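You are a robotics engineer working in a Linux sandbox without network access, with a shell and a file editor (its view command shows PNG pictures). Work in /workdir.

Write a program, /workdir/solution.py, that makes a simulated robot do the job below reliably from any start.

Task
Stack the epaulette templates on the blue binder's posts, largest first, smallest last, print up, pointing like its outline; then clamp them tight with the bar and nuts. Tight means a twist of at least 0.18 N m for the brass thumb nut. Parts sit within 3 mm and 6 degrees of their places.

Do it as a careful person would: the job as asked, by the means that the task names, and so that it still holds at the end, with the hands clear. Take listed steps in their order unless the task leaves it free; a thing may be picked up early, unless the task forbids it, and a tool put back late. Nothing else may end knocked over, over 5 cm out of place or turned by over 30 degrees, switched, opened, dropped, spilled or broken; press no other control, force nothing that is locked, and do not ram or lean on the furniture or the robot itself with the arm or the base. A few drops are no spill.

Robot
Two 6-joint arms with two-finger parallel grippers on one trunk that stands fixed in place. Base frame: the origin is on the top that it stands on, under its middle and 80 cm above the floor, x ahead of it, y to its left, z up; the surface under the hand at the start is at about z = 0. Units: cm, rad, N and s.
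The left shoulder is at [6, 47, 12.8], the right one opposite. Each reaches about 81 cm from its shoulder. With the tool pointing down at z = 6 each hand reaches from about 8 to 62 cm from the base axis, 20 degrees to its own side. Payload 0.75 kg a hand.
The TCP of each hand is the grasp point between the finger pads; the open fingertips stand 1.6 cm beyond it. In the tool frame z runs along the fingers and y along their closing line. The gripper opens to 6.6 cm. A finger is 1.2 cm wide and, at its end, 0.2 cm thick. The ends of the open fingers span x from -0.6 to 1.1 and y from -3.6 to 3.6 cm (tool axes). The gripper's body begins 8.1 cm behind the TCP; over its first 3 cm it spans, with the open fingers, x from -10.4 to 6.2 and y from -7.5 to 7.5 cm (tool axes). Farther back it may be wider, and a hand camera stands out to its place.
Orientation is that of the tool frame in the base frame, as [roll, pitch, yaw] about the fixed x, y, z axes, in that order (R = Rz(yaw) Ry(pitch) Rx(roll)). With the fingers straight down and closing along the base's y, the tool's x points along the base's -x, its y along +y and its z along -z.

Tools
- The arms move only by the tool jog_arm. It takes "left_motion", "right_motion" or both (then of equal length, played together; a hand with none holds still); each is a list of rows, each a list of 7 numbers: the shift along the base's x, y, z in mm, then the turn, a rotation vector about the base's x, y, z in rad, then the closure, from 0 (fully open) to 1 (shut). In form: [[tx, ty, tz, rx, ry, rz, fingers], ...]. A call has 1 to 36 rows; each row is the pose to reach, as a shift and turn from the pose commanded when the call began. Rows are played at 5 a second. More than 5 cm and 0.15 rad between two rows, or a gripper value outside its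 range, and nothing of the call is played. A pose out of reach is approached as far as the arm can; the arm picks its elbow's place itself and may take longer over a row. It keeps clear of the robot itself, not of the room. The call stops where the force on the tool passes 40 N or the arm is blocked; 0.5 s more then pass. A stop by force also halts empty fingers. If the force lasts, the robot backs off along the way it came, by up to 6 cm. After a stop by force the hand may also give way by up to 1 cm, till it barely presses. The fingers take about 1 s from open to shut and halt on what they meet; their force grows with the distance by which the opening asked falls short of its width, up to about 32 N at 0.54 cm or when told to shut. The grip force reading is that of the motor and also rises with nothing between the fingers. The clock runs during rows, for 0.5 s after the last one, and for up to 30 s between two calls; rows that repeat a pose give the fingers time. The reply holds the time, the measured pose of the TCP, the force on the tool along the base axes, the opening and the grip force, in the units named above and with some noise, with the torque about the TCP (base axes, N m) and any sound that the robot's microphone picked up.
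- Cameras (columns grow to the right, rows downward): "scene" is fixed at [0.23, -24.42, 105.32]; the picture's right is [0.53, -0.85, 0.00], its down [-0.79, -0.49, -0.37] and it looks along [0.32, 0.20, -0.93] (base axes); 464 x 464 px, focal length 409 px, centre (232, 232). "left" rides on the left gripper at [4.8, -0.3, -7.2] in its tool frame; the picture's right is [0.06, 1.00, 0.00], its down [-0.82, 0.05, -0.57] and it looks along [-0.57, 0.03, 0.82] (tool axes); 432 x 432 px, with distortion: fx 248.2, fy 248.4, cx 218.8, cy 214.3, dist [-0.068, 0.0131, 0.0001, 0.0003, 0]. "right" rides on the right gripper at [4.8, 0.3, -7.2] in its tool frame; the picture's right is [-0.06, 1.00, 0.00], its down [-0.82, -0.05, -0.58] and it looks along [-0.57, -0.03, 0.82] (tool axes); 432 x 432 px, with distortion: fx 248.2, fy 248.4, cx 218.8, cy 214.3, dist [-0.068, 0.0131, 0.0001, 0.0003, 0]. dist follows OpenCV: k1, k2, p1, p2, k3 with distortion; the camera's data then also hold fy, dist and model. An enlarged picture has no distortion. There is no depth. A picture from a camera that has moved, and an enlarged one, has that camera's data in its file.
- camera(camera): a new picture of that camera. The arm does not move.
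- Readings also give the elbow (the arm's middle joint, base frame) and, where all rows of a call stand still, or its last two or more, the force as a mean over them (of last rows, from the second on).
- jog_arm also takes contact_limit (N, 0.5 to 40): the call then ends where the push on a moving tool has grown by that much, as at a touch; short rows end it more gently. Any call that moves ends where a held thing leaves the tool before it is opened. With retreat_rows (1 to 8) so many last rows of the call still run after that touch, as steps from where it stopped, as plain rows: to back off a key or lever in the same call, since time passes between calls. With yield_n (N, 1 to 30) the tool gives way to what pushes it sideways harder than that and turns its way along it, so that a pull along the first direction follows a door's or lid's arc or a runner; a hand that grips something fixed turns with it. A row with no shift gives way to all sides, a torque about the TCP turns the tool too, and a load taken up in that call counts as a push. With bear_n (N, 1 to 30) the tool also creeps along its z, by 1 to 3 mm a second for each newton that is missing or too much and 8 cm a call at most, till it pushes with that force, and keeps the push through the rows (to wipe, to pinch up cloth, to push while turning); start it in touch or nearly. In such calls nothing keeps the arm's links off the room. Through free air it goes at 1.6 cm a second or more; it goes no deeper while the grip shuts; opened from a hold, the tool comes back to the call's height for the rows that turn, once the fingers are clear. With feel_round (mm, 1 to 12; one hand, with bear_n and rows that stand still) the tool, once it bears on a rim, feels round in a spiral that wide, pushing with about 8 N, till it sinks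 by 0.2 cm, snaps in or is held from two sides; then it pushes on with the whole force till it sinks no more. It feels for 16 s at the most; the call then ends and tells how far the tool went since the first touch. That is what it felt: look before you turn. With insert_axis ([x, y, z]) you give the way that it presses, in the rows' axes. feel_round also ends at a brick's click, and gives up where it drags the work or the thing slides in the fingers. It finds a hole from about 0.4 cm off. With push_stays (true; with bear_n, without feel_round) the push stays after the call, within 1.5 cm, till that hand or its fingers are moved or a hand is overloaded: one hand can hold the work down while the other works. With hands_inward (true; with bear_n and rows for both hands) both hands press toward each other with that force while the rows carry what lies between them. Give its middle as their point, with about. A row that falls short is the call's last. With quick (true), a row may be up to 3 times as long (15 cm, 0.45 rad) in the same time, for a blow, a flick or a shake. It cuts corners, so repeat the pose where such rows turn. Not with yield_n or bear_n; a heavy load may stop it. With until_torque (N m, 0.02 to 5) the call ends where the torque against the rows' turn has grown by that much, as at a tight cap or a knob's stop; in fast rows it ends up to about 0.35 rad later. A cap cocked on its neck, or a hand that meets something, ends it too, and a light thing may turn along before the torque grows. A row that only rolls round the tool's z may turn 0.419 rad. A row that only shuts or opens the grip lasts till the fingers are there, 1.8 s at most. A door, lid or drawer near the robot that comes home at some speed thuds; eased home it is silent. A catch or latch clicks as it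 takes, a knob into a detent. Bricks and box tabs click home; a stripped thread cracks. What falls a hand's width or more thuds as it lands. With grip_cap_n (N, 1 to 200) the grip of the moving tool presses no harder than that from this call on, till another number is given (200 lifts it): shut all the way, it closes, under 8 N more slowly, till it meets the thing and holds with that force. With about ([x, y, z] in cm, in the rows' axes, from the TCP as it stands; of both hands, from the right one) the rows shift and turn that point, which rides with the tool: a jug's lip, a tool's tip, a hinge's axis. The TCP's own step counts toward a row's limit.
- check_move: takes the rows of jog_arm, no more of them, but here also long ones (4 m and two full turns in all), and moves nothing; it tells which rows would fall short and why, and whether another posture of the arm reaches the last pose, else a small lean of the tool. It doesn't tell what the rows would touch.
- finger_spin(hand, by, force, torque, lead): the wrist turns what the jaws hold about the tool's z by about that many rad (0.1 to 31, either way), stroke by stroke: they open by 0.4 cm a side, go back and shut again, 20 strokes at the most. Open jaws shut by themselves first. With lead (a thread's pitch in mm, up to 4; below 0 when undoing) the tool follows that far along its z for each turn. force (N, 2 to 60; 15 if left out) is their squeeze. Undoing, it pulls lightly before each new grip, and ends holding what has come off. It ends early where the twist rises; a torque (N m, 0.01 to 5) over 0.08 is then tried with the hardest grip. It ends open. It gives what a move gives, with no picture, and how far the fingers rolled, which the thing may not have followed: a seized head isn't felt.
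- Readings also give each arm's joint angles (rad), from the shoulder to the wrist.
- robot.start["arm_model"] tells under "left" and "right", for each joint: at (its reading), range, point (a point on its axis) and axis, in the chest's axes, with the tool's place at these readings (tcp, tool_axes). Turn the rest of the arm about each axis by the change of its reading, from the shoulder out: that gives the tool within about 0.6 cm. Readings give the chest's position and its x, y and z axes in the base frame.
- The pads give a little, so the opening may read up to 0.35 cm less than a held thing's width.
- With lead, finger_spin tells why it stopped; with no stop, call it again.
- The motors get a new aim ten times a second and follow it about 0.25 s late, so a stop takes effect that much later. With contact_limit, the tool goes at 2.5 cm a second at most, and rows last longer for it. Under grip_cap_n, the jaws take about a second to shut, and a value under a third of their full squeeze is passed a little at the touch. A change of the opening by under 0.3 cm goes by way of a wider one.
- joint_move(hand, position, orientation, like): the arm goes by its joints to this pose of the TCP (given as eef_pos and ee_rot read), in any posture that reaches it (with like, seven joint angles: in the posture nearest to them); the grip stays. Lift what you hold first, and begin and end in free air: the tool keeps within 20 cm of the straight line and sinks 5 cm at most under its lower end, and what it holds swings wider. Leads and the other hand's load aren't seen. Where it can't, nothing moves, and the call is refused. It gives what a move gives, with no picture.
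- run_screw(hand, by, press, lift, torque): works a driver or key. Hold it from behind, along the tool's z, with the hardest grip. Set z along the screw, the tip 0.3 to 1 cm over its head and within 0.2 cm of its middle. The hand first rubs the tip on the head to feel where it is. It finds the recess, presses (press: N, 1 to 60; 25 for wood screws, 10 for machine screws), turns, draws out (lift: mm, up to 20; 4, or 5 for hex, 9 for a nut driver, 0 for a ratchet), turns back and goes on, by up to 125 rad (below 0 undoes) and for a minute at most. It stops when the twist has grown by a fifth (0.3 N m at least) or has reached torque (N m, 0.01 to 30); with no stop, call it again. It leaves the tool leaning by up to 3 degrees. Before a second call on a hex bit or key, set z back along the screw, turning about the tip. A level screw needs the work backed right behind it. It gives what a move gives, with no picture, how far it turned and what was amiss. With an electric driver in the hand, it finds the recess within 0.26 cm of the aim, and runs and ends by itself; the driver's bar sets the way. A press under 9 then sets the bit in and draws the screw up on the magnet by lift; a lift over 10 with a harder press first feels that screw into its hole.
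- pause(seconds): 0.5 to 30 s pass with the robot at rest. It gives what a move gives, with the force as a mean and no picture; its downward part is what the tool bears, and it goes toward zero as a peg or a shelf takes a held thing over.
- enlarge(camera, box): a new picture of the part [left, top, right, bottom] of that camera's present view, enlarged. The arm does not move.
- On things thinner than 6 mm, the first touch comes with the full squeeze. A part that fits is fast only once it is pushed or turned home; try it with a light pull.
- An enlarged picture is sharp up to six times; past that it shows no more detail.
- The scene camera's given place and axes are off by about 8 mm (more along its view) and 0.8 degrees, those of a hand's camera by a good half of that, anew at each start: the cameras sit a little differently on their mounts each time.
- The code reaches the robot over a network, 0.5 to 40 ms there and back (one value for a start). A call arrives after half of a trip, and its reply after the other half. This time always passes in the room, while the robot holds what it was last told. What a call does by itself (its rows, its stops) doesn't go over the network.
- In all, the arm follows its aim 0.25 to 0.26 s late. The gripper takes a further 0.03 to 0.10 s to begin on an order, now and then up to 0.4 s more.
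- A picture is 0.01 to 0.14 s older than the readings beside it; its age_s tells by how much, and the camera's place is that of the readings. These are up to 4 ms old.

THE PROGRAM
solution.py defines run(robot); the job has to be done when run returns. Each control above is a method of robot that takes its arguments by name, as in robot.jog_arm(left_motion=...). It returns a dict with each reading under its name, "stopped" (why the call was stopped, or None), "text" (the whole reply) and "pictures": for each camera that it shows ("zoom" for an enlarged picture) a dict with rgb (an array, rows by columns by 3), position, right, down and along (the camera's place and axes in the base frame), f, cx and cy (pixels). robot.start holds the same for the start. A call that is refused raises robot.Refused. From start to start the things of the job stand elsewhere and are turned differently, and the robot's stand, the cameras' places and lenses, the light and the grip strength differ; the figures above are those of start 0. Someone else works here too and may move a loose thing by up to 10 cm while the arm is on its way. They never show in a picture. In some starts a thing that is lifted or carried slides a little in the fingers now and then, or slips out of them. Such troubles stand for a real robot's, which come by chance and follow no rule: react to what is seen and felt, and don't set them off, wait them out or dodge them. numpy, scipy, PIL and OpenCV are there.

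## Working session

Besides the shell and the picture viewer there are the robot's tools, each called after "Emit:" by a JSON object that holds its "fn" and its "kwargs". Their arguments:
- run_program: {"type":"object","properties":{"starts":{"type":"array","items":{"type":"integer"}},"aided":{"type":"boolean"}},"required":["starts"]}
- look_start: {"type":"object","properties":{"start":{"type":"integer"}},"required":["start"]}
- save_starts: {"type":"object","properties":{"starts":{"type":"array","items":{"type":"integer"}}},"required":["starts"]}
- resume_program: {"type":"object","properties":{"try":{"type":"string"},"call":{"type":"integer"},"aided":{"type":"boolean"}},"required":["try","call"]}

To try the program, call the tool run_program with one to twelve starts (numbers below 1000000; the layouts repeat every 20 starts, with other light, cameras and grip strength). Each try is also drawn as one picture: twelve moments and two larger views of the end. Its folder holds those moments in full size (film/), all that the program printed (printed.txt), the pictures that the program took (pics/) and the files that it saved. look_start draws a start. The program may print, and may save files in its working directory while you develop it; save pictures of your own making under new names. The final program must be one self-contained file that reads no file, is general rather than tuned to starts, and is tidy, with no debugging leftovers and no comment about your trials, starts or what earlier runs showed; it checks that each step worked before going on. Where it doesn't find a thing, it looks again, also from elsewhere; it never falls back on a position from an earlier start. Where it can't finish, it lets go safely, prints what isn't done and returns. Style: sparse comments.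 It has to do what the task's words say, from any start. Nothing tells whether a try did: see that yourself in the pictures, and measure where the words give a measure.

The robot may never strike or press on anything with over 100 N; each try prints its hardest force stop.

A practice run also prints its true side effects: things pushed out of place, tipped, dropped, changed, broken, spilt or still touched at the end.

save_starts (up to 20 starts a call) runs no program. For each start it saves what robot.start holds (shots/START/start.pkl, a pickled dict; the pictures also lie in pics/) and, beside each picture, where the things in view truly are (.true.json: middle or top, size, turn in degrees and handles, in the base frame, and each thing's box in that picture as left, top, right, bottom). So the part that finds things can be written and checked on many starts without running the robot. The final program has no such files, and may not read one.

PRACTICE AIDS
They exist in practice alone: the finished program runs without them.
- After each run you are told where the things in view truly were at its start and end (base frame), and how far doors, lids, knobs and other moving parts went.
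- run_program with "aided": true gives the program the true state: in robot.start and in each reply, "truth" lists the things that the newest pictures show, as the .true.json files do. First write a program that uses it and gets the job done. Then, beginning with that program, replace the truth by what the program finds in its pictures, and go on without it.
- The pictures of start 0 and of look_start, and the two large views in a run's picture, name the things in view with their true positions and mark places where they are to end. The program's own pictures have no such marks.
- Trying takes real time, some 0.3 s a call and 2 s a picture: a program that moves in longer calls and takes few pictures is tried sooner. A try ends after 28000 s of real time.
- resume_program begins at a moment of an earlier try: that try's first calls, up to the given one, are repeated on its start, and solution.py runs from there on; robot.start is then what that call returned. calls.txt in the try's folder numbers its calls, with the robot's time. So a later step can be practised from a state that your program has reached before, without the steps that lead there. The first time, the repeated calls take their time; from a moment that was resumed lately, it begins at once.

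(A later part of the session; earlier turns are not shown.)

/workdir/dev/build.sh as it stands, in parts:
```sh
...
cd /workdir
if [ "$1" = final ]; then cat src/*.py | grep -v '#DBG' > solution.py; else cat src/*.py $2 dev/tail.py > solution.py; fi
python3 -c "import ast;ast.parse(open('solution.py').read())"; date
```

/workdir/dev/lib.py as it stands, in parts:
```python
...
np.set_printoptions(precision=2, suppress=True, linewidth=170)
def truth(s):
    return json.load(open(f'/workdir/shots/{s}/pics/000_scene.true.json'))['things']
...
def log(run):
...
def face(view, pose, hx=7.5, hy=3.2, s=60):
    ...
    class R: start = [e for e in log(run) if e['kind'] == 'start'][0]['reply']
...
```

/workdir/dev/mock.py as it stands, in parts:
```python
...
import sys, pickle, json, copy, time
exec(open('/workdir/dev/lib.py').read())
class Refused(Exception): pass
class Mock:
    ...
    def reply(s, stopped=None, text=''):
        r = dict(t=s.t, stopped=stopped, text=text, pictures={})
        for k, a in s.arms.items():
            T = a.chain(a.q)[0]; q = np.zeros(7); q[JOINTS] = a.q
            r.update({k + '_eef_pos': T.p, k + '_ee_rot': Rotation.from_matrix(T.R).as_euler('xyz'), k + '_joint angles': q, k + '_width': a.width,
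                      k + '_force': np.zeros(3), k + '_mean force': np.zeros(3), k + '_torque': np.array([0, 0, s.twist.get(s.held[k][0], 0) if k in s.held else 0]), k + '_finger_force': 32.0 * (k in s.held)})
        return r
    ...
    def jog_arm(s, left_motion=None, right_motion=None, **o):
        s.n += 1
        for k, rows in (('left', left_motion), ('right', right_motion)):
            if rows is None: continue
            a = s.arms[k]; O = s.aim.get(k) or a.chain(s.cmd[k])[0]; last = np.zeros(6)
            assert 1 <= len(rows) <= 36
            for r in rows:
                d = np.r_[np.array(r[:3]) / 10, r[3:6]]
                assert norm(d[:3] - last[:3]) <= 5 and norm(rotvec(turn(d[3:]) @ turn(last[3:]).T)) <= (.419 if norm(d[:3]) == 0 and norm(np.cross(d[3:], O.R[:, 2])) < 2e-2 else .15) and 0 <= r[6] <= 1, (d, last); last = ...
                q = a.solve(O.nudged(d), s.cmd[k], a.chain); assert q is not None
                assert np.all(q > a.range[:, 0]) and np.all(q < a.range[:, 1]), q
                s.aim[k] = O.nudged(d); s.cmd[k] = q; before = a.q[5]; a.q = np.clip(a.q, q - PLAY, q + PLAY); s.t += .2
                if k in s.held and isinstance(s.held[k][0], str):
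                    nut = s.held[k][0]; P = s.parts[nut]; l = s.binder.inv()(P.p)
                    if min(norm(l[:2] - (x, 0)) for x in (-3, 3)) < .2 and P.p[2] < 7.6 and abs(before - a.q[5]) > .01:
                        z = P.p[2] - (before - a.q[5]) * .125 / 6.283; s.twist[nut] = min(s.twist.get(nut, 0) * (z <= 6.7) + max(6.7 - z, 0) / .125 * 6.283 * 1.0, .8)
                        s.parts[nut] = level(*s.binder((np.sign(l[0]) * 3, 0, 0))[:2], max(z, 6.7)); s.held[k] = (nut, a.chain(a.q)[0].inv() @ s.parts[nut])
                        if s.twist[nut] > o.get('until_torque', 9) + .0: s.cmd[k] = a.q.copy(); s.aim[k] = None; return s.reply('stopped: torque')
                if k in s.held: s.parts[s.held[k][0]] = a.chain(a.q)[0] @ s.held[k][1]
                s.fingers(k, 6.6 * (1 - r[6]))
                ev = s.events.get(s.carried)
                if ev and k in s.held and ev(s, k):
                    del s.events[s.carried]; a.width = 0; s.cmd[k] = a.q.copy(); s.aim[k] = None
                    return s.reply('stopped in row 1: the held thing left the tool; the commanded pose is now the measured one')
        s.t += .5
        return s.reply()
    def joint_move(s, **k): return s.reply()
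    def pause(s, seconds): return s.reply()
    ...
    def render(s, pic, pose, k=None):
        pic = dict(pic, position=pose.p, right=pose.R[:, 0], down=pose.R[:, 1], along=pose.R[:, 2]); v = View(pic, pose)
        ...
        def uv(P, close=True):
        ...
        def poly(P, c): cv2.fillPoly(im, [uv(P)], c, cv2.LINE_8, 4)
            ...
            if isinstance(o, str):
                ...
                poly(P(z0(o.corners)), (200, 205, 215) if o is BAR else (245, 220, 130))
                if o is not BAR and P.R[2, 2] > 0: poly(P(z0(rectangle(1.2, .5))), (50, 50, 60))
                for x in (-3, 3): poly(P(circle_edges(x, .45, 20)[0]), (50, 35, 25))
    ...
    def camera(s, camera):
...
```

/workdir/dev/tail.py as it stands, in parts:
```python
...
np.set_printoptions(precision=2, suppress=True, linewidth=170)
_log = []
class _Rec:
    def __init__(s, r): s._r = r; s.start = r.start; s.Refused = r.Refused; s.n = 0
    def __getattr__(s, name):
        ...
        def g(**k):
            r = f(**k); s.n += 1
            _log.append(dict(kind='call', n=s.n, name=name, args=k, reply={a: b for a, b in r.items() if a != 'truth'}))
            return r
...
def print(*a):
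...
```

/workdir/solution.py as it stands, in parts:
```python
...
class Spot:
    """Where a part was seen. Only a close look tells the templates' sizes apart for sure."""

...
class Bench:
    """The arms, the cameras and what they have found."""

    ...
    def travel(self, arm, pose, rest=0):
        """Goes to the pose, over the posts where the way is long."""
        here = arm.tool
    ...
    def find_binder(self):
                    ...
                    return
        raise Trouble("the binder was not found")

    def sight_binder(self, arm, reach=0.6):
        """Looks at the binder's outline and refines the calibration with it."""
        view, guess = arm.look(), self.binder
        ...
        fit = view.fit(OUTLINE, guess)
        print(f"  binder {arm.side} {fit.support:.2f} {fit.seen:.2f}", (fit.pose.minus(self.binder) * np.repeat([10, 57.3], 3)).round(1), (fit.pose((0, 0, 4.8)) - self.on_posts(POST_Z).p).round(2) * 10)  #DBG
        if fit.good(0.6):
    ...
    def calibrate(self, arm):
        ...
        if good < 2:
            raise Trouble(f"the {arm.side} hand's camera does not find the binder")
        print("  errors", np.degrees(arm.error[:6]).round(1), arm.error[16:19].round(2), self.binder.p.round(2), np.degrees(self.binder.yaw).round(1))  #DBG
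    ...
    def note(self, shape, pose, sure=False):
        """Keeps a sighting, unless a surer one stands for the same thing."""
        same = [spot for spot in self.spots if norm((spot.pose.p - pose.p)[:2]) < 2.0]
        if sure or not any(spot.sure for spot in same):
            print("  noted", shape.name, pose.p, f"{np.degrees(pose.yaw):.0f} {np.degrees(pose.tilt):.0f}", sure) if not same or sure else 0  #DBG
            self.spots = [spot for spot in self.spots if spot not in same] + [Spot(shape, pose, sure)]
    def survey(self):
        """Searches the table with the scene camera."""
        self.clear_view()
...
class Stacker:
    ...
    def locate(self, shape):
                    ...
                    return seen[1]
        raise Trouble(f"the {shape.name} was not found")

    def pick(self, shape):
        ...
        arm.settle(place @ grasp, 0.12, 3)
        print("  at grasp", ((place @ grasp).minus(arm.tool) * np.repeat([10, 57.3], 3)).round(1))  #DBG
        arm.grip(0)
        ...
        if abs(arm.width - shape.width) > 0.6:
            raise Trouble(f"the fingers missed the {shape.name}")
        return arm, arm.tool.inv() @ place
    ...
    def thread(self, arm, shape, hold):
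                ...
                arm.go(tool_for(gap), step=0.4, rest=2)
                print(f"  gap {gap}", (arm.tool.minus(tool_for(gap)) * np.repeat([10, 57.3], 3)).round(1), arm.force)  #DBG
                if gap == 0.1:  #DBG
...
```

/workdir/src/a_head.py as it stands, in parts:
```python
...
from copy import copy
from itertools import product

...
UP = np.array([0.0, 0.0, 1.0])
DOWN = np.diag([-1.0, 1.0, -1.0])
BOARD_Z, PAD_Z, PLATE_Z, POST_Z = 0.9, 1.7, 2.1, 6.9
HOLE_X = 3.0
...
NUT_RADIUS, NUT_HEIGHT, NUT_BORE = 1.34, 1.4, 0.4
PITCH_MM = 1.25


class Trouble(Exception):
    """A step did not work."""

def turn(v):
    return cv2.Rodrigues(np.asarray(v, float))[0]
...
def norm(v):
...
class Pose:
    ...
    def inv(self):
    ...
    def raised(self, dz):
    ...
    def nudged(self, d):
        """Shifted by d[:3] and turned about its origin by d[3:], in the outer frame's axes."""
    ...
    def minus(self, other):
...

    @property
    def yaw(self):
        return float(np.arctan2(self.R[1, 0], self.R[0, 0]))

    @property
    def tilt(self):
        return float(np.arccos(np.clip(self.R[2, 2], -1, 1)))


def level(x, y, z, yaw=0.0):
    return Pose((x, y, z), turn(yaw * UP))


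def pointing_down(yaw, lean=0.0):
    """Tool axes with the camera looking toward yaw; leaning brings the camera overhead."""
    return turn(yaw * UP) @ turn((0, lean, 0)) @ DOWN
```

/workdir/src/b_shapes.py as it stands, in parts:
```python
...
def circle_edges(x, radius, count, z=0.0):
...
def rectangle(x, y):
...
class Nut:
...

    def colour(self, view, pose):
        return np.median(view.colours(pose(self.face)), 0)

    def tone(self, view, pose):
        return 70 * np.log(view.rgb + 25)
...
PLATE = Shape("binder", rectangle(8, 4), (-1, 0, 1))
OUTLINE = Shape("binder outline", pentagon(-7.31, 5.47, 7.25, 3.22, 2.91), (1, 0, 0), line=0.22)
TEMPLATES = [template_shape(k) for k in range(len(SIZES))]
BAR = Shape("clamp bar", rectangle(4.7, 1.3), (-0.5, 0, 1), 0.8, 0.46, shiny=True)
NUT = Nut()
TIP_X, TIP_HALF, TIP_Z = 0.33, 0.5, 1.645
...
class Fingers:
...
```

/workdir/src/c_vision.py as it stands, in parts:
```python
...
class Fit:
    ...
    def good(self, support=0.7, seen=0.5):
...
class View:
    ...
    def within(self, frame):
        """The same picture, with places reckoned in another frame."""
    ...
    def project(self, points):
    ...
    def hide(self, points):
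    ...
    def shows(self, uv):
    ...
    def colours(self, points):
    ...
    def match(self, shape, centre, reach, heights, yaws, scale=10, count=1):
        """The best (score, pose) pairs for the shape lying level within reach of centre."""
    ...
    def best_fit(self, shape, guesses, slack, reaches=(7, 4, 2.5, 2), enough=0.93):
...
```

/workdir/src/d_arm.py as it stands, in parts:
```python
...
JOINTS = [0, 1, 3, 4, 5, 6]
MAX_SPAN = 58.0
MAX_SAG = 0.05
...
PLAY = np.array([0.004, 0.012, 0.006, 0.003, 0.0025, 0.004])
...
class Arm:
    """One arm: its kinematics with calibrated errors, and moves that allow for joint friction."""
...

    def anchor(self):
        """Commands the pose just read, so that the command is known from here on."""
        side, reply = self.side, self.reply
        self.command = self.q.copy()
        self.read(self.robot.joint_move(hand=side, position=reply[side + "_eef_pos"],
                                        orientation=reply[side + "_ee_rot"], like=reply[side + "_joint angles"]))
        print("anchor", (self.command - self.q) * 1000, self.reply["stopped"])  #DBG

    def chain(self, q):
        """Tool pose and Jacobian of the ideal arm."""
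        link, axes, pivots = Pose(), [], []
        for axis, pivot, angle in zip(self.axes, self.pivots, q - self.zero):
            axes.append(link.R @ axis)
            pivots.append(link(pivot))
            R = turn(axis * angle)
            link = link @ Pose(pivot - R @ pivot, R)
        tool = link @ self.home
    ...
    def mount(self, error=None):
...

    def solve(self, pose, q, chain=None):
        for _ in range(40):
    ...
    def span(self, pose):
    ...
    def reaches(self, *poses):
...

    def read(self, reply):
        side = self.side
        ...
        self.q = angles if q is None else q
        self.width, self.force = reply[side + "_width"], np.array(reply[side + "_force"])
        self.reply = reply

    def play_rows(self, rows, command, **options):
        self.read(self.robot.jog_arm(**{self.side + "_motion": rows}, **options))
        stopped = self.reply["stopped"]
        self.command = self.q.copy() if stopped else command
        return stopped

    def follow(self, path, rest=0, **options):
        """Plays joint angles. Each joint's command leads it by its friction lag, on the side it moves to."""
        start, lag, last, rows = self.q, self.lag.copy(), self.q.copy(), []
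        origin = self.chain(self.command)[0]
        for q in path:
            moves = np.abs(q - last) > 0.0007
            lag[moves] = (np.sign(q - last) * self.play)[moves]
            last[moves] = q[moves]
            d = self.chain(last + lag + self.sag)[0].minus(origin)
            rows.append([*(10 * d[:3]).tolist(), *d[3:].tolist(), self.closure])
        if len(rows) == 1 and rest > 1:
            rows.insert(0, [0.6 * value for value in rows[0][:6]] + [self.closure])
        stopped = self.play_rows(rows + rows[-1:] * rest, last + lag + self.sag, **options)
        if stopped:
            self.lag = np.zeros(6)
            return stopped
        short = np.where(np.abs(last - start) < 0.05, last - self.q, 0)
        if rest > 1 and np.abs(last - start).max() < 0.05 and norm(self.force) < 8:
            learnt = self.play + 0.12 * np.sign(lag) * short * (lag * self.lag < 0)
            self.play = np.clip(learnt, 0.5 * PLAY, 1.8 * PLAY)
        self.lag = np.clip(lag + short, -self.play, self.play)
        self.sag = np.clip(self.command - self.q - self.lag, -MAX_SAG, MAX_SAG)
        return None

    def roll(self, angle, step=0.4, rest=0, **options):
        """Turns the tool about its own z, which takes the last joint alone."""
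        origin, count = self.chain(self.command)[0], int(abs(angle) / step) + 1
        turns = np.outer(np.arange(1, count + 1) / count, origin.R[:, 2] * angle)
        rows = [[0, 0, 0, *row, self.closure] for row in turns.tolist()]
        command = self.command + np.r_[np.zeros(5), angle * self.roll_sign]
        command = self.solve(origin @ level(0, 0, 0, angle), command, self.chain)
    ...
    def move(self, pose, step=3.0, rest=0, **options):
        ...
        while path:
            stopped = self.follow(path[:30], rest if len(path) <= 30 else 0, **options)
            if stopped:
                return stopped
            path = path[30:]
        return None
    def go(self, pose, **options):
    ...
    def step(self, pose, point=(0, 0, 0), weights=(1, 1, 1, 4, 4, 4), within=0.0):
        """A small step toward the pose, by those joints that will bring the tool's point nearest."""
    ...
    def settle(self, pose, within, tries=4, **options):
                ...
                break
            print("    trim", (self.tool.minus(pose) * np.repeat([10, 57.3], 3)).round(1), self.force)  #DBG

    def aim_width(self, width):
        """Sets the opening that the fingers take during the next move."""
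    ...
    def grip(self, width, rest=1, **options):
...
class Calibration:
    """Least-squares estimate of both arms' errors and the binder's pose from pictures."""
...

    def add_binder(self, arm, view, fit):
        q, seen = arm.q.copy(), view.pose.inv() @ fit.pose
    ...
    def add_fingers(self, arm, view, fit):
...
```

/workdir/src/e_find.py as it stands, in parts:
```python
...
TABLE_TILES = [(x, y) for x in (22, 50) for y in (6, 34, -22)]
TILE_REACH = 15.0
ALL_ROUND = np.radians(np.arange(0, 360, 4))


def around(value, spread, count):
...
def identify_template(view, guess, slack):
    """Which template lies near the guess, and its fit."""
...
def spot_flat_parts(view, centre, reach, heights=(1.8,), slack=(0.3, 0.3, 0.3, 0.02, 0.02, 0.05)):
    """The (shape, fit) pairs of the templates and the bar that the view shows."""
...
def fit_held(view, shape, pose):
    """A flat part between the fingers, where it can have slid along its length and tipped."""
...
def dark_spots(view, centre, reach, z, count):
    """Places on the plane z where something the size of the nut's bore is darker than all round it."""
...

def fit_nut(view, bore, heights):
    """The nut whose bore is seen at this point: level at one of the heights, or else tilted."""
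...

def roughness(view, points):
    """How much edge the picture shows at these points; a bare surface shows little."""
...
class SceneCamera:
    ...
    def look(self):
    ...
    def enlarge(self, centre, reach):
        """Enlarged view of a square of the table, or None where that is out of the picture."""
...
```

View /tmp/v.png

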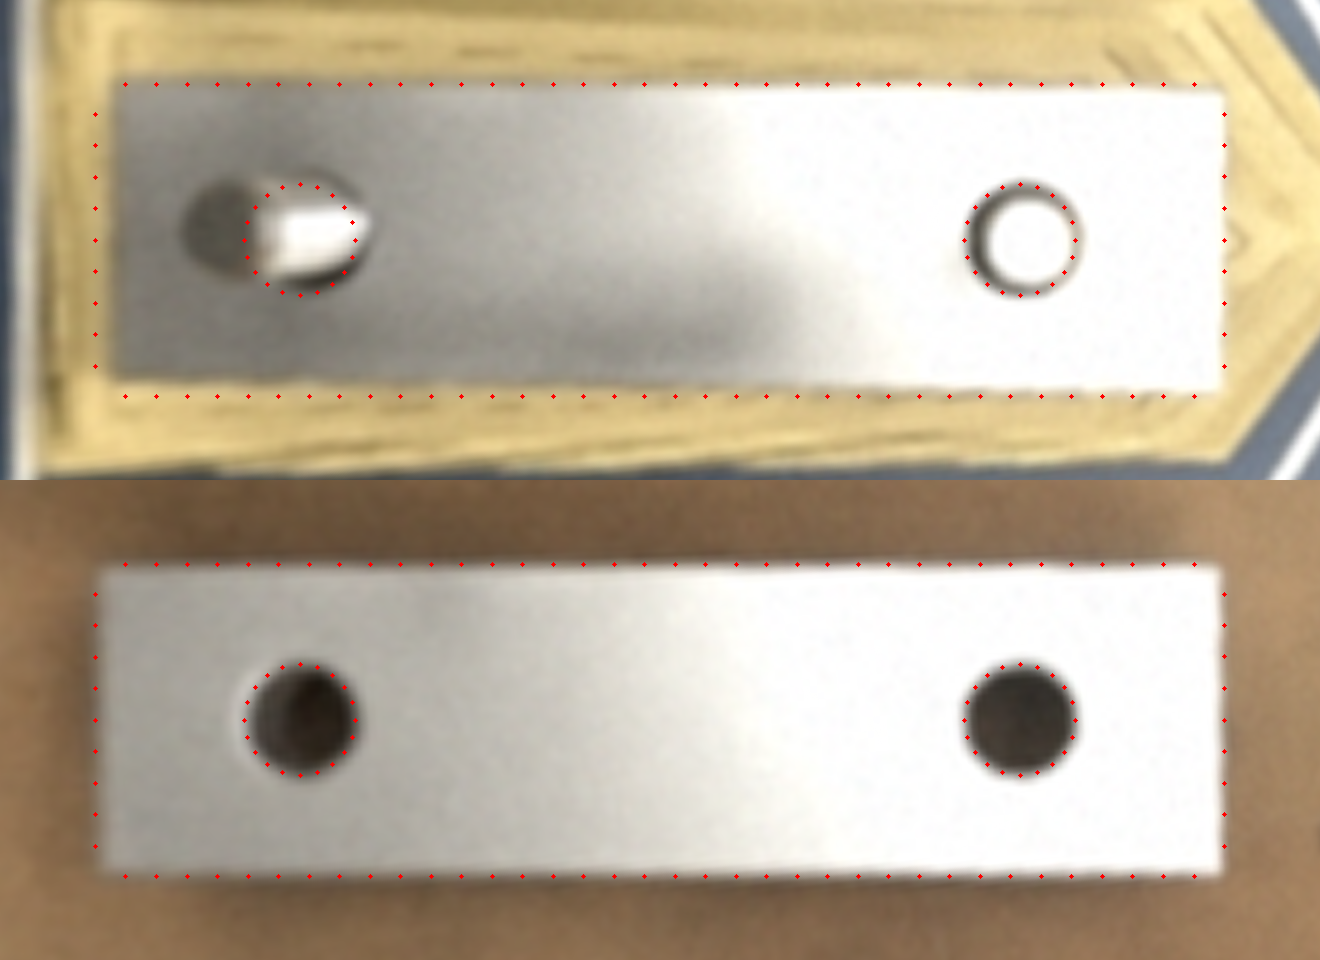

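```bash
cd /workdir && cp -r src /tmp/src_old && python3 - <<'E'
s=open('src/b_shapes.py').read()
s=s.replace('rectangle(4.7, 1.3), (-0.5, 0, 1), 0.8, 0.46','rectangle(4.67, 1.28), (-0.5, 0, 1), 0.8, 0.48')
open('src/b_shapes.py','w').write(s)

s=open('src/d_arm.py').read()
a=s.index('    def anchor(self):'); b=s.index('    def chain(self, q):')
s=s[:a]+'''    def anchor(self):
        """Gives the command afresh. After a stop it is known only roughly, and a roll would wobble."""
        pose, angles = self.chain(self.command)[0], np.array(self.reply[self.side + "_joint angles"])
        angles[JOINTS] = self.command
        self.call("joint_move", hand=self.side, position=pose.p.tolist(), like=angles.tolist(),
                  orientation=Rotation.from_matrix(pose.R).as_euler("xyz").tolist())
        self.lag = np.clip(self.command - self.q - self.sag, -self.play, self.play)

    def call(self, control, **arguments):
        try:
            self.read(getattr(self.robot, control)(**arguments))
        except self.robot.Refused as refusal:
            raise Trouble(f"a move of the {self.side} arm was refused: {refusal}") from None
        return self.reply["stopped"]

'''+s[b:]
s=s.replace('''    def solve(self, pose, q, chain=None):''','''    @property
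    def spin(self):
        """How far the tool is rolled about its z from looking away from the shoulder."""
        return self.q[5] * self.roll_sign

    @property
    def twist(self):
        """The torque that opposes a positive roll."""
        return -self.torque @ self.tool.R[:, 2]

    def facing(self, point, spin, lean=0.0):
        out = point - self.pivots[1]
        return pointing_down(np.arctan2(out[1], out[0]) - spin, lean)

    def solve(self, pose, q, chain=None):''')
s=s.replace('''        self.width, self.force = reply[side + "_width"], np.array(reply[side + "_force"])
        self.reply = reply
''','''        self.force, self.torque = np.array(reply[side + "_force"]), np.array(reply[side + "_torque"])
        self.width, self.reply = reply[side + "_width"], reply
''')
a=s.index('    def play_rows('); b=s.index('    def roll(')
s=s[:a]+'''    def play_rows(self, rows, command, **options):
        rows = [[*(10 * row[:3]).tolist(), *row[3:].tolist(), self.closure] for row in rows]
        stopped = self.call("jog_arm", **{self.side + "_motion": rows}, **options)
        self.command = self.q + self.sag if stopped else command
        return stopped

    def follow(self, path, rest=0, **options):
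        """Plays joint angles. Each joint's command leads it by its friction lag, on the side it moves to."""
        start, lag, last, rows = self.q, self.lag.copy(), self.q.copy(), [np.zeros(6)]
        origin = self.chain(self.command)[0]
        for q in path:
            moves = np.abs(q - last) > 0.0007
            lag[moves] = (np.sign(q - last) * self.play)[moves]
            last[moves] = q[moves]
            row = self.chain(last + lag + self.sag)[0].minus(origin)
            pieces = int(max(norm((row - rows[-1])[:3]) / 4.8, norm((row - rows[-1])[3:]) / 0.145)) + 1
            rows += list(np.linspace(rows[-1], row, pieces + 1)[1:])
        rows = [0.6 * rows[1], rows[1]] if len(rows) == 2 and rest > 1 else rows[1:]
        stopped = self.play_rows(rows + rows[-1:] * rest, last + lag + self.sag, **options)
        if stopped:
            self.lag = np.zeros(6)
            return stopped
        short = np.where(np.abs(last - start) < 0.05, last - self.q, 0)
        if rest > 1 and np.abs(last - start).max() < 0.05 and norm(self.force) < 8:
            learnt = self.play + 0.12 * np.sign(lag) * short * (lag * self.lag < 0)
            self.play = np.clip(learnt, 0.5 * PLAY, 1.8 * PLAY)
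        self.lag = np.clip(lag + short, -self.play, self.play)
        self.sag = np.clip(self.command - self.q - self.lag, -MAX_SAG, MAX_SAG)
        return None

    def relax(self):
        """Takes the friction lag out of the command, so that the joints don't creep."""
        self.lag = np.zeros(6)
        self.follow([self.q])

'''+s[b:]
s=s.replace('''        turns = np.outer(np.arange(1, count + 1) / count, origin.R[:, 2] * angle)
        rows = [[0, 0, 0, *row, self.closure] for row in turns.tolist()]
''','''        rows = list(np.outer(np.arange(1, count + 1) / count, np.r_[0, 0, 0, origin.R[:, 2] * angle]))
''')
s=s.replace("self.follow(path[:30], rest if len(path) <= 30 else 0","self.follow(path[:26], rest if len(path) <= 26 else 0").replace("path = path[30:]","path = path[26:]")
s=s.replace('''            print("    trim", (self.tool.minus(pose) * np.repeat([10, 57.3], 3)).round(1), self.force)  #DBG
''','''            print("    trim", mm(self.tool.minus(pose)), self.force)  #DBG
            if norm(self.force) > 12:
                break
''')
s=s.replace('''    def add_binder(self, arm, view, fit):''','''    def loosen(self):
        """Lets the binder have moved since the sightings so far."""
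        self.sightings = [(k, lambda error, _, miss=miss, then=self.offset: miss(error, then), whiten)
                          for k, miss, whiten in self.sightings]

    def add_binder(self, arm, view, fit):''')
open('src/d_arm.py','w').write(s)

s=open('src/e_find.py').read()
a=s.index('def fit_nut'); b=s.index('def roughness')
s=s[:a]+'''def fit_nut(view, guesses, slack=(0.4, 0.4, 0.4, 0.003, 0.003, 0.01)):
    pixels = view.focal[0] / norm(guesses[0].p - view.pose.p)
    return view.best_fit(NUT, guesses, slack, np.maximum(pixels * np.array([0.3, 0.2, 0.15, 0.14]), 2), 0.78)


def identify_nut(view, bore, heights):
    """The fit of a nut whose bore is seen at this point: level at one of the heights, or else tilted."""
    sight = bore - view.pose.p
    points = [bore + sight * (z - bore[2]) / sight[2] for z in heights]
    fit = max((fit_nut(view, [Pose(p)], (0.3, 0.3, 0.02, 0.003, 0.003, 0.01)) for p in points),
              key=lambda fit: fit.support)
    if fit.support < 0.7:
        guesses = [Pose(points[0], turn(tilt * axis)) for tilt in (0.35, 0.8, 1.2) for axis in circle_edges(0, 1, 8)[0]]
        tilted = fit_nut(view, [g for g in guesses if g.R[:, 2] @ sight < -0.35 * norm(sight)], (0.4, 0.2))
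        if tilted.support > fit.support + 0.15:
            return tilted
    return fit


def is_brass(colours):
    red, green, blue = np.median(colours, 0)
    return blue < 0.8 * min(red, green) or min(red, green, blue) > 190


def is_nut(view, fit):
    """A fair fit does where the face is evenly shaded."""
    points = fit.pose(NUT.face)
    if not (fit.good(0.55, 0.6) and is_brass(view.colours(points))):
        return False
    light = np.log(view.colours(points).mean(1) + 15)
    plane = np.c_[NUT.face[:, :2], np.ones(len(points))][view.shows(view.project(points))]
    return fit.support > 0.7 or np.abs(plane @ np.linalg.lstsq(plane, light, rcond=None)[0] - light).mean() < 0.03


def spot_nuts(view, centre, reach, heights=NUT_HEIGHTS):
    bores = [bore for bore in dark_spots(view, centre, reach, np.mean(heights), 6)
             if is_brass(view.colours(NUT.face + bore))]
    return [(NUT, fit) for fit in (identify_nut(view, bore, heights) for bore in bores) if is_nut(view, fit)]


def merge(sightings):
    """The point that best agrees with (camera, point) pairs, each surer across its sight than along it."""
    sights = [(point - camera) / norm(point - camera) for camera, point in sightings]
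    weights = [np.eye(3) - 0.97 * np.outer(sight, sight) for sight in sights]
    return np.linalg.solve(sum(weights), sum(w @ point for w, (_, point) in zip(weights, sightings)))


'''+s[b:]
s=s.replace('ALL_ROUND = np.radians(np.arange(0, 360, 4))\n','ALL_ROUND = np.radians(np.arange(0, 360, 4))\nNUT_HEIGHTS = (BOARD_Z + NUT_HEIGHT, NUT_HEIGHT)\n')
s=s.replace('TILE_REACH = 15.0\n','TILE_REACH = 15.0\nCLOSE_TILES = [(x, y) for y in (0, 18, -18, 34, -34) for x in (34, 18, 50)]\n')
open('src/e_find.py','w').write(s)

s=open('src/b_shapes.py').read()
s=s.replace('''    def colour(self, view, pose):
        return np.median(view.colours(pose(self.face)), 0)

''','')
open('src/b_shapes.py','w').write(s)

s=open('dev/tail.py').read()
s=s.replace("_log = []\n","_log = []\ndef mm(d): return (d * np.repeat([10, 57.3], 3)).round(1)\n")
open('dev/tail.py','w').write(s)
s=open('dev/lib.py').read()
s=s.replace("def truth(s):","def mm(d): return (d * np.repeat([10, 57.3], 3)).round(1)\ndef truth(s):")
open('dev/lib.py','w').write(s)
E
cat > src/f_job.py <<'E'
# ---------------------------------------------------------------- the work place

class Spot:
    """Where a part was seen. Only a close look tells the templates' sizes apart for sure."""

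    def __init__(self, shape, pose, sure=False):
        self.shape, self.pose, self.sure = shape, pose, sure


class Bench:
    """The arms, the cameras and what they have found."""

    def __init__(self, robot):
        self.arms = [Arm(robot, "left"), Arm(robot, "right")]
        self.scene = SceneCamera(robot)
        self.calibration, self.busy, self.taken_from = None, None, None
        self.spots, self.stacked, self.capped = [], [], []

    @property
    def binder(self):
        return self.calibration.binder()

    @property
    def top(self):
        return PLATE_Z + sum(shape.thickness for shape in self.stacked)

    def on_posts(self, z):
        return self.binder.raised(z - PLATE_Z)

    def post(self, side):
        return self.on_posts(POST_Z)((side * HOLE_X, 0, 0))

    def stack_corners(self):
        heights = np.cumsum([shape.thickness for shape in self.stacked])
        return self.binder([(*corner, z) for shape, z in zip(self.stacked, heights) for corner in shape.corners])

    def travel(self, arm, pose, rest=0):
        """Goes to the pose, over the posts where the way is long."""
        here = arm.tool
        if norm((pose.p - here.p)[:2]) > 3 or norm(pose.minus(here)[3:]) > 0.4:
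            height = max(POST_Z + 4.0, min(pose.p[2], here.p[2]))
            for via in (here, pose):
                above = arm.above(via, height)
                if above.p[2] > via.p[2] + 0.8:
                    arm.go(above)
        arm.go(pose, rest=rest)

    def park(self, arm, wide=False):
        if wide:
            self.travel(arm, Pose((30, 52 * arm.sign, 25), DOWN))
        else:
            self.travel(arm, Pose((28, 44 * arm.sign, 19), pointing_down(np.pi / 2 * arm.sign)))
        if self.busy is arm:
            self.busy = None

    def take_turn(self, arm):
        if self.busy not in (None, arm):
            self.park(self.busy)
        self.busy = arm

    def clear_view(self):
        for arm in self.arms:
            if arm.tool.p[1] * arm.sign < 50:
                self.park(arm, wide=True)

    def overlook(self, point, distance):
        """Brings an open hand to that distance from the point, with its camera above it."""
        arms = sorted(self.arms, key=lambda arm: norm(point - arm.pivots[1]) - 4 * (arm is self.busy))
        for lean, arm, spin in product((0.3, 0.15, 0.45, 0.6), arms, (0, 1, -1, 2, -2, 2.7, -2.7)):
            axes = arm.facing(point, spin, lean)
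            pose = Pose(point - distance * axes[:, 2], axes)
            if arm.reaches(pose):
                self.take_turn(arm)
                arm.closure = 0.0
                self.travel(arm, pose, rest=3)
                return arm
        raise Trouble(f"no hand reaches over {np.round(point)}")

    def let_go(self):
        """Frees the busy hand and lifts it. What it still holds goes back where it was taken from."""
        arm = self.busy
        if arm is None:
            return
        if self.taken_from is not None:
            arm.grip(0, rest=3)
            if arm.width > 1:
                try:
                    self.travel(arm, self.taken_from.raised(1.5), rest=1)
                    arm.go(self.taken_from.raised(0.3), step=0.5, rest=1)
                except Trouble:
                    pass
            self.taken_from = None
        if arm.closure == 1 and arm.width > 1:
            arm.grip(arm.width + 1.4)
        arm.move(arm.above(arm.tool, POST_Z + 4.5))

    def find_binder(self):
        for _ in range(3):
            self.clear_view()
            score, pose = self.scene.look().match(PLATE, (35, 0), np.array([27, 42]), [PLATE_Z],
                                                  np.radians(np.arange(0, 180, 4)), 4)[0]
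            if score > 0.45:
                view = self.scene.enlarge(pose.p, 11)
                yaws = np.r_[around(pose.yaw, 0.09, 7), around(pose.yaw + np.pi, 0.09, 7)]
                score, pose = view.match(OUTLINE, pose.p, 1.5, [PLATE_Z], yaws)[0]
                print("binder", score, pose.p, np.degrees(pose.yaw))  #DBG
                if score > 0.3:
                    return pose
        raise Trouble("the binder was not found")

    def sight_binder(self, arm, reach=0.0, moved=False):
        """Looks at the binder's outline and refines the calibration with it."""
        view, guess = arm.look(), self.binder
        plate = copy(view)
        if self.stacked:
            plate.clear = view.clear.copy()
            plate.hide(self.stack_corners())
        fit = plate.fit(OUTLINE, guess)
        if reach > 0 or not fit.good(0.6):
            guess = view.match(OUTLINE, guess.p, reach or 3, around(PLATE_Z, 1.2, 5), around(guess.yaw, 0.2, 15))[0][1]
            fit = plate.fit(OUTLINE, plate.fit(OUTLINE, guess, (0.8, 0.08), (12, 9, 6)).pose)
        print(f"  binder {arm.side} {fit.support:.2f} {fit.seen:.2f}", mm(fit.pose.minus(self.binder)))  #DBG
        if fit.good(0.6):
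            if moved or (self.stacked and norm((fit.pose.p - self.binder.p)[:2]) > 0.3):
                self.calibration.loosen()
            self.calibration.add_binder(arm, view, fit)
        return view, fit.good(0.6)

    def sight_fingers(self, arm, view):
        view.clear[3:-3, 3:-3] = 1
        fit = view.fit(Fingers(arm.width), view.pose @ arm.mount().inv(), (0.5, 0.004), (24, 16, 10, 6, 4, 2.5, 2))
        if fit.good(0.6):
            self.calibration.add_fingers(arm, view, fit)

    def calibrate(self, arm):
        self.take_turn(arm)
        arm.closure, good = 0.0, 0
        for height, spin, lean in ((15, 0, 0.45), (12, -1.3, 0.3), (11.5, -0.6, 0.0), (10.5, 0, 0.3)):
            while True:
                axes = pointing_down(arm.sign * np.pi / 2, lean) @ turn(-arm.sign * spin * UP)
                pose = Pose(self.binder.p + (0, 0, height - PLATE_Z), axes)
                if arm.reaches(pose) or lean > 0.75:
                    break
                lean += 0.05
            self.travel(arm, pose, rest=4)
            view, found = self.sight_binder(arm, 4.0 if good == 0 else 1.5)
            good += found
            if found and good <= 2:
                self.sight_fingers(arm, view)
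        if good < 2:
            raise Trouble(f"the {arm.side} hand's camera does not find the binder")
        print("  errors", np.degrees(arm.error[:6]).round(1), arm.error[16:19].round(2), self.binder.p.round(2), np.degrees(self.binder.yaw).round(1))  #DBG

    def prepare(self):
        for arm in self.arms:
            arm.anchor()
        first = self.find_binder()
        self.calibration = Calibration(self.arms, first)
        for arm in self.arms:
            self.calibrate(arm)
        self.scene.shift = self.binder.p - first.p

    def note(self, shape, pose, sure=False):
        """Keeps a sighting, unless a surer one stands for the same thing."""
        same = [spot for spot in self.spots if norm((spot.pose.p - pose.p)[:2]) < 2.0]
        if sure or not any(spot.sure for spot in same):
            print("  noted", shape.name, pose.p, f"{np.degrees(pose.yaw):.0f} {np.degrees(pose.tilt):.0f}", sure) if not same or sure else 0  #DBG
            self.spots = [spot for spot in self.spots if spot not in same] + [Spot(shape, pose, sure)]

    def note_all(self, view, shape, centre, reach, close=False):
        """Notes the parts of the shape's kind that the view shows, but for those on the binder."""
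        if shape is NUT:
            found, done = spot_nuts(view, centre, reach), [self.post(side) for side in self.capped]
        else:
            found = spot_flat_parts(view, centre, reach, *[(1.3, 2.1), (0.5, 0.08)] * close)
            done = [self.binder.p] * bool(self.stacked)
        for other, fit in found:
            if all(norm((fit.pose.p - place)[:2]) > 3 for place in done):
                self.note(other, fit.pose, close and fit.good(0.85))

    def survey(self, shape):
        """Searches the table with the scene camera."""
        self.clear_view()
        for centre in TABLE_TILES:
            view = self.scene.enlarge(centre, TILE_REACH + 6)
            if view is not None:
                self.note_all(view, shape, centre, TILE_REACH)

    def scan(self, shape, centre):
        """Searches a part of the table with a hand's camera."""
        try:
            arm = self.overlook(np.r_[centre, BOARD_Z], 15)
        except Trouble:
            return
        self.note_all(arm.look(), shape, centre, 13, True)

    def likeliest(self, shape):
        def doubt(spot):
            if spot.shape is shape:
                return -spot.sure
            if spot.sure or shape not in TEMPLATES or spot.shape not in TEMPLATES:
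                return np.inf
            return abs(TEMPLATES.index(spot.shape) - TEMPLATES.index(shape) + 0.2)

        return min((spot for spot in self.spots if doubt(spot) < 2.5), key=doubt, default=None)

    def candidates(self, shape):
        """The spots where the part may lie. When they run out, the table is searched again."""
        scans = [partial(self.scan, centre=centre) for centre in CLOSE_TILES]
        for search in [None, self.survey] + scans + [self.survey]:
            if search:
                search(shape)
            for _ in range(8):
                spot = self.likeliest(shape)
                if spot is None:
                    break
                self.spots.remove(spot)
                yield spot
        raise Lost(f"the {shape.name} was not found")

    def grasp(self, arm, shape, pose):
        """Sets the open fingers down round a part and shuts them."""
        arm.settle(pose.raised(0.4), 0.3, 2)
        arm.settle(pose, 0.12, 3)
        print("  at grasp", mm(arm.tool.minus(pose)), arm.force)  #DBG
        self.taken_from = arm.tool
        arm.grip(0, grip_cap_n=200)
        print("  width", arm.width, shape.width, arm.reply[arm.side + "_finger_force"])  #DBG
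        if abs(arm.width - shape.width) > 0.6:
            raise Trouble(f"the fingers missed the {shape.name}")

    def release(self, arm):
        arm.grip(arm.width + 1.5)
        self.taken_from = None

    def lower_onto_post(self, arm, touching, point, lever, gaps):
        """Lowers the hand from the pose where what it holds just touches the posts' tips."""
        options = dict(point=point, weights=(1, 1, 1, 3, 3, lever))
        arm.settle(touching.raised(0.4), 0.1, 3, **options)
        sag = arm.sag
        for gap in gaps:
            arm.step(touching.raised(gap), **options)
            print(f"  gap {gap}", mm((arm.tool @ Pose(point)).minus(touching.raised(gap) @ Pose(point))), arm.force)  #DBG
        arm.sag = sag


E
cat > src/g_flats.py <<'E'
# ---------------------------------------------------------------- templates and bar

def flat_grasp(shape, place, flip, lean):
    """Tool pose in the part's frame: tips across its width, past its lower face where there is room."""
    axes = pointing_down(flip * np.pi, lean)
    under = place.p[2] - shape.thickness
    room = under - (BOARD_Z if under > BOARD_Z - 0.4 else 0.0)
    past = -0.15 if shape is BAR else np.clip(room - 0.1, -0.02, 0.25)
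    tips = np.array([0 if shape is BAR else -0.4, 0, TIP_HALF * abs(np.sin(lean)) - shape.thickness - past])
    return Pose(tips - axes @ (TIP_X, 0, TIP_Z), axes)


class Stacker:
    """Puts the templates and the bar on the posts."""

    def __init__(self, bench):
        self.bench = bench

    def plan(self, shape, place):
        """The arm and grasp, as upright as may be, that reach both the part and the posts."""
        bench = self.bench
        arms = sorted(bench.arms, key=lambda arm: norm(place.p - arm.pivots[1]))
        ends = place, place.raised(7), bench.on_posts(PLATE_Z), bench.on_posts(POST_Z + 2.5)
        for leans in ((0.15, 0.25, 0.35, 0.45, 0.55, 0.65), (0.0, -0.15, -0.3)):
            for arm, lean in product(arms, leans):
                grasp = flat_grasp(shape, place, arm.sign * np.sin(bench.binder.yaw) < 0, lean)
                if arm.reaches(*[end @ grasp for end in ends]):
                    return arm, grasp
        raise Trouble(f"the {shape.name} is out of reach")

    def aligned(self, shape, pose):
        """The pose with noise in its tilt dropped, and the bar's ends named as at the binder."""
        if shape is BAR and np.cos(pose.yaw - self.bench.binder.yaw) < 0:
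            pose = pose @ level(0, 0, 0, np.pi)
        return level(*pose.p, pose.yaw) if pose.tilt < 0.04 else pose

    def sight(self, view, shape, guess, reach):
        """What lies near the guess, as (shape, pose), or None."""
        heights = (0.0, -0.8) if reach > 2 else (0.0,)
        pose = guess @ view.within(guess).match(shape, (0, 0), reach, heights, around(0, 0.12, 9))[0][1]
        slack = (0.4, 0.04)
        found, fit = (shape, view.fit(shape, pose, slack)) if shape is BAR else identify_template(view, pose, slack)
        print(f"  sight {found.name} {fit.support:.2f} {fit.seen:.2f}", fit.pose.p.round(2), np.degrees([fit.pose.yaw, fit.pose.tilt]).round(1))  #DBG
        return (found, self.aligned(found, fit.pose)) if fit.good() else None

    def locate(self, shape):
        """Finds the part with a hand's camera."""
        bench = self.bench
        for spot in bench.candidates(shape):
            guess = spot.pose if spot.sure else level(*spot.pose.p[:2], PAD_Z + shape.thickness, spot.pose.yaw)
            guess = self.aligned(spot.shape, guess)
            arm, grasp = self.plan(shape, guess)
            bench.take_turn(arm)
            arm.closure = 0.0
            bench.travel(arm, guess.raised(7) @ grasp, rest=3)
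            view = arm.look()
            seen = self.sight(view, shape, guess, 2.5)
            if seen is None:
                bench.note_all(view, shape, guess.p, 12, True)
            elif seen[0] is shape:
                return seen[1]
            else:
                bench.note(*seen, True)

    def pick(self, shape):
        bench = self.bench
        place = self.locate(shape)
        arm, grasp = self.plan(shape, place)
        bench.take_turn(arm)
        arm.aim_width(shape.width + 1.5)
        bench.travel(arm, place.raised(1.5) @ grasp, rest=3)
        seen = self.sight(arm.look(), shape, place, 1.0)
        if seen is None or seen[0] is not shape:
            raise Trouble(f"the {shape.name} is not where it was")
        bench.grasp(arm, shape, seen[1] @ grasp)
        return arm, arm.tool.inv() @ seen[1]

    def sight_held(self, arm, shape, hold):
        """The part's pose in the hand."""
        fit = fit_held(arm.look(), shape, arm.tool @ hold)
        print(f"  held {fit.support:.2f} {fit.seen:.2f}", mm(((arm.tool @ hold).inv() @ fit.pose).minus(Pose())))  #DBG
        if not fit.good(0.6 if shape is BAR else 0.75, 0.4):
            raise Trouble(f"the {shape.name} is not seen in the hand")
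        return arm.tool.inv() @ fit.pose

    def thread(self, arm, shape, hold):
        """Brings the holes over the posts and lets go just above the stack."""
        bench = self.bench
        holes = [(x, 0, -shape.thickness) for x in (-HOLE_X, HOLE_X)]

        def tool_for(gap):
            return bench.on_posts(POST_Z + gap + shape.thickness) @ hold.inv()

        arm.go(arm.above(arm.tool, tool_for(2.0).p[2]), step=2.0)
        arm.go(tool_for(2.0))
        for shift in SEEKING:
            arm.go(tool_for(1.2), step=1.0, rest=3)
            hold = self.sight_held(arm, shape, hold)
            bench.lower_onto_post(arm, tool_for(0).nudged(np.r_[shift, 0, 0, 0, 0]), hold.p, HOLE_X, (0.0, -0.45, -0.9))
            hold = self.sight_held(arm, shape, hold)
            print("  holes", bench.on_posts(POST_Z).inv()((arm.tool @ hold)(holes)).ravel())  #DBG
            misses = bench.on_posts(POST_Z).inv()((arm.tool @ hold)(holes)) - [(x, 0, 0) for x, _, _ in holes]
            if misses[:, 2].max() < -0.45 and np.abs(misses[:, :2]).max() < 0.5:
                break
            arm.go(arm.tool.raised(1.5), step=0.8)
        else:
            raise Trouble(f"the {shape.name} does not go over the posts")
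        start = arm.tool
        lowest = start(np.r_[hold(holes), [(TIP_X + x, 0, TIP_Z) for x in (-TIP_HALF, TIP_HALF)]])[:, 2].min()
        depth = max(lowest - bench.top - 0.4, 0)
        for dz in np.linspace(0, depth, int(depth / 1.5) + 2)[1:]:
            arm.go(start.raised(-dz), step=0.6, rest=1)
            print(f"  down {dz:.1f}", mm(arm.tool.minus(start.raised(-dz))), arm.force)  #DBG
        bench.release(arm)
        arm.go(arm.above(start, POST_Z + 4.0), step=1.5, rest=3)

    def is_seated(self, arm, shape):
        """Whether the part lies on the stack. Where it lies higher up, that is noted."""
        bench = self.bench
        view, _ = bench.sight_binder(arm)
        seat = bench.on_posts(bench.top + shape.thickness)
        fit = view.best_fit(shape.mark, [seat, seat.raised(0.3)], (0.15, 0.15, 0.3, 0.02, 0.02, 0.02))
        print(f"  placed {fit.support:.2f} {fit.seen:.2f}", mm(fit.pose.minus(seat)))  #DBG
        miss = fit.pose.minus(seat)
        if fit.good(0.6, 0.4) and norm(miss[:2]) < 0.3 and -0.5 < miss[2] < 0.22 and norm(miss[3:]) < 0.06:
            return True
        heights = np.arange(POST_Z + shape.thickness, seat.p[2] + 0.7, -0.5)
        hits = view.match(shape, seat.p, 4, heights, ALL_ROUND, 6, 3)
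        fit = view.best_fit(shape.mark, [pose for _, pose in hits], (0.5, 0.1))
        if fit.good(0.75) and fit.pose.p[2] > seat.p[2] + 0.7:
            bench.note(shape, fit.pose, True)
        return False

    def stack(self, shape):
        bench = self.bench
        for _ in range(6):
            try:
                arm, hold = self.pick(shape)
                self.thread(arm, shape, hold)
            except Lost:
                raise
            except Trouble as trouble:
                print("TROUBLE", trouble)  #DBG
                arm = bench.busy
                bench.let_go()
                if arm is None or norm((arm.tool.p - bench.binder.p)[:2]) > 6:
                    bench.survey(shape)
                    continue
                arm = bench.overlook(bench.on_posts(POST_Z).p, 4.5)
            if self.is_seated(arm, shape):
                bench.stacked.append(shape)
                return
            if not any(spot.sure and spot.shape is shape for spot in bench.spots):
                bench.survey(shape)
        raise Trouble(f"the {shape.name} is not on the posts")


E
cat > src/h_nuts.py <<'E'
# ---------------------------------------------------------------- nuts

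NUT_OPENING = NUT.width + 1.5
STROKE = 2.7
LIGHT_GRIP, SEAT_TWIST = 12, 0.12
TIGHT_TWIST, AIMED_TWIST = 0.18, 0.29
SPINS = np.linspace(-2.75, 2.75, 23)


def nut_grasp(yaw, lean):
    """Tool pose in the nut's frame: the pads' middle on its axis, the tips just clear of what it lies on."""
    axes = pointing_down(yaw, lean)
    depth = NUT_HEIGHT - 0.35 - 0.45 * np.cos(lean) - TIP_HALF * abs(np.sin(lean))
    return Pose(-depth * UP - axes @ (0.28, 0, TIP_Z - 0.45), axes)


class Clamper:
    """Puts the nuts on the posts and screws them down."""

    def __init__(self, bench):
        self.bench = bench

    def clears_binder(self, tool):
        """Whether the open fingers and the gripper's body stay off the posts and the stack."""
        bench = self.bench
        rings = [bench.post(side) + circle_edges(0, NUT_RADIUS, 6, 0.6)[0] for side in (-1, 1)]
        x, y, z = tool.inv()(np.concatenate([bench.stack_corners()] + rings)).T
        rise = TIP_Z - z
        in_body = (z < -6) & (x > -11.5) & (x < 8) & (np.abs(y) < 8.5)
        in_fingers = (rise > 0) & (np.abs(x - TIP_X) < 0.8 + 0.3 * rise) & (np.abs(y) < 2.6 + 0.5 * rise)
        return not np.any(in_body | in_fingers)

    def turn_at_post(self, arm, post, hold):
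        """The pose for the held nut just touching the post that needs the least roll, or None."""
        looking = (hold.inv() @ Pose(R=DOWN)).yaw
        for spin in sorted(SPINS, key=lambda spin: abs(spin - arm.spin)):
            yaw = Pose(R=arm.facing(post, spin) @ DOWN).yaw - looking
            nut = level(*(post + NUT_HEIGHT * UP), yaw)
            if arm.reaches(*[nut.raised(dz) @ hold.inv() for dz in (-1, 2.5)]):
                return nut
        return None

    def plan(self, view, nut, post):
        """The most upright grasp with bare ground under the fingers that also reaches the post."""
        bench, options = self.bench, []
        ground = nut((0, 0, -NUT_HEIGHT))
        paths = np.array([(x, side * y, 0) for x in (-0.5, 0, 0.5) for side in (-1, 1) for y in np.arange(1.6, 2.9, 0.2)])
        for yaw in ALL_ROUND[::3]:
            heading = (nut @ nut_grasp(yaw, 0) @ Pose(R=DOWN)).yaw
            clutter = roughness(view, level(*ground, heading)(paths)).mean()
            for arm, lean in product(bench.arms, (0.0, 0.15, 0.3, 0.42, 0.55, -0.2, -0.4)):
                grasp = nut_grasp(yaw, lean)
                tool = nut @ grasp
                slant = (tool @ Pose(R=DOWN)).tilt
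                if slant < 0.6 and arm.span(tool.raised(2.2)) < MAX_SPAN:
                    cost = slant + 0.3 * abs(lean) + 0.2 * (lean < 0) + 3 * abs(tool.R[2, 1]) + 6 * clutter
                    cost += 0.02 * norm(tool.minus(arm.tool)[3:]) + 0.15 * (arm is not bench.busy)
                    options.append((cost, arm, lean, grasp))
        gets_there = {}
        for _, arm, lean, grasp in sorted(options, key=lambda option: option[0]):
            tool = nut @ grasp
            if gets_there.get((arm, lean), True) and self.clears_binder(tool) and arm.reaches(tool, tool.raised(2.2)):
                gets_there[arm, lean] = self.turn_at_post(arm, post, grasp.inv()) is not None
                if gets_there[arm, lean]:
                    print("  plan", arm.side, lean, round(_, 2))  #DBG
                    return arm, grasp
        raise Trouble("the nut is out of reach")

    def locate(self):
        """Finds a loose nut with a hand's camera."""
        bench = self.bench
        for spot in bench.candidates(NUT):
            view = bench.overlook(spot.pose.p, max(POST_Z + 4 - spot.pose.p[2], 4)).look()
            heights = (spot.pose.p[2],) if spot.sure and spot.pose.p[2] > 3 else NUT_HEIGHTS
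            fits = [fit for _, fit in spot_nuts(view, spot.pose.p, 11, heights)
                    if all(norm((fit.pose.p - bench.post(side))[:2]) > 2 for side in bench.capped)]
            for fit in fits:  #DBG
                print(f"  nut {fit.support:.2f} {fit.seen:.2f}", fit.pose.p, round(np.degrees(fit.pose.tilt)))  #DBG
            if fits:
                pose = min(fits, key=lambda fit: norm(fit.pose.p - spot.pose.p)).pose
                bench.spots = [spot for spot in bench.spots if norm(spot.pose.p - pose.p) > 2]
                return view, pose if pose.tilt > 0.3 else Pose(pose.p)

    def pick(self, side):
        bench = self.bench
        view, nut = self.locate()
        arm, grasp = self.plan(view, nut, bench.post(side))
        bench.take_turn(arm)
        arm.aim_width(NUT_OPENING)
        bench.travel(arm, (nut @ grasp).raised(2.2), rest=3)
        guesses = [nut.nudged(np.r_[3 * shift, 0, 0, 0, 0]) for shift in SEEKING]
        tilt = 0.15 if nut.tilt else 0.003
        fit = fit_nut(arm.look(), guesses, (0.3, 0.3, 0.02 + tilt, tilt, tilt, 0.01))
        print(f"  near {fit.support:.2f} {fit.seen:.2f}", mm(fit.pose.minus(nut)))  #DBG
        if not fit.good(0.55):
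            raise Trouble("the nut is not where it was")
        bench.grasp(arm, NUT, fit.pose @ grasp)
        return arm, arm.tool.inv() @ fit.pose

    def sight_held(self, arm, hold):
        """The nut's pose in the hand; only a clear change of its height or tilt is believed."""
        view, guess = arm.look(), arm.tool @ hold
        fit = fit_nut(view, [guess], (0.3, 0.3, 0.03, 0.003, 0.003, 0.01))
        if not fit.good(0.7):
            guesses = [arm.tool @ hold.nudged(np.array([x, 0, z, 0, pitch, 0]))
                       for pitch, x, z in product((0, -0.3, 0.3), (0, -0.4, 0.4), (0, 0.5))]
            slid = fit_nut(view, guesses, (0.3, 0.15))
            fit = slid if slid.support > fit.support + 0.12 else fit
        print(f"  held {fit.support:.2f} {fit.seen:.2f}", mm((arm.tool.inv() @ fit.pose).minus(hold)))  #DBG
        if not fit.good(0.5):
            raise Trouble("the nut is not seen in the hand")
        return arm.tool.inv() @ fit.pose

    def place(self, arm, hold, side):
        """Slips the nut over the post, down to where the thread begins."""
        bench = self.bench
        nut = self.turn_at_post(arm, bench.post(side), hold)
        if nut is None:
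            raise Trouble("the hand cannot bring the nut to the post")
        arm.go(arm.above(arm.tool, arm.tool.p[2] + 3), step=1.5)
        bench.travel(arm, nut.raised(2.4) @ hold.inv())
        for shift in SEEKING:
            arm.go(nut.raised(1.2) @ hold.inv(), step=1.0, rest=3)
            hold = self.sight_held(arm, hold)
            touching = nut.nudged(np.r_[shift, 0, 0, 0, 0]) @ hold.inv()
            bench.lower_onto_post(arm, touching, hold((0, 0, -NUT_HEIGHT)), 0.5, (0.0, -0.45, -0.9))
            hold = self.sight_held(arm, hold)
            miss = arm.tool(hold.p) - nut.p
            print("  nut on post", miss)  #DBG
            if miss[2] < -0.45 and norm(miss[:2]) < 0.5:
                bench.release(arm)
                arm.go(arm.tool.raised(3), step=1.0, rest=3)
                return
            arm.go(arm.tool.raised(1.5), step=0.8)
        raise Trouble("the nut does not go over the post")

    def sight_on_post(self, arm, guess):
        """The camera's place and the middle of the nut's face as seen from it, or None."""
        view = arm.look()
        fit = fit_nut(view, [Pose(guess + (*(3 * shift), 0)) for shift in SEEKING])
        print(f"    on post {fit.support:.2f} {fit.seen:.2f}", fit.pose.p - guess) if not fit.good(0.6) else 0  #DBG
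        return (view.pose.p, fit.pose.p) if fit.good(0.5) else None

    def cap(self, side):
        """Gets a nut onto the post."""
        bench = self.bench
        for _ in range(6):
            try:
                arm, hold = self.pick(side)
                self.place(arm, hold, side)
            except Lost:
                raise
            except Trouble as trouble:
                print("TROUBLE", trouble)  #DBG
                arm = bench.busy
                bench.let_go()
                if arm is None or norm((arm.tool.p - bench.post(side))[:2]) > 3:
                    bench.spots = []
                    continue
                arm = bench.overlook(bench.post(side), 4.5)
            seen = self.sight_on_post(arm, bench.post(side) + 0.6 * UP)
            print("  capped", seen and seen[1] - bench.post(side))  #DBG
            if seen and norm((seen[1] - bench.post(side))[:2]) < 0.5 and seen[1][2] < POST_Z + 0.95:
                bench.capped.append(side)
                return
            if seen:
                bench.note(NUT, Pose(seen[1]), True)
        raise Trouble("a nut is not on its post")

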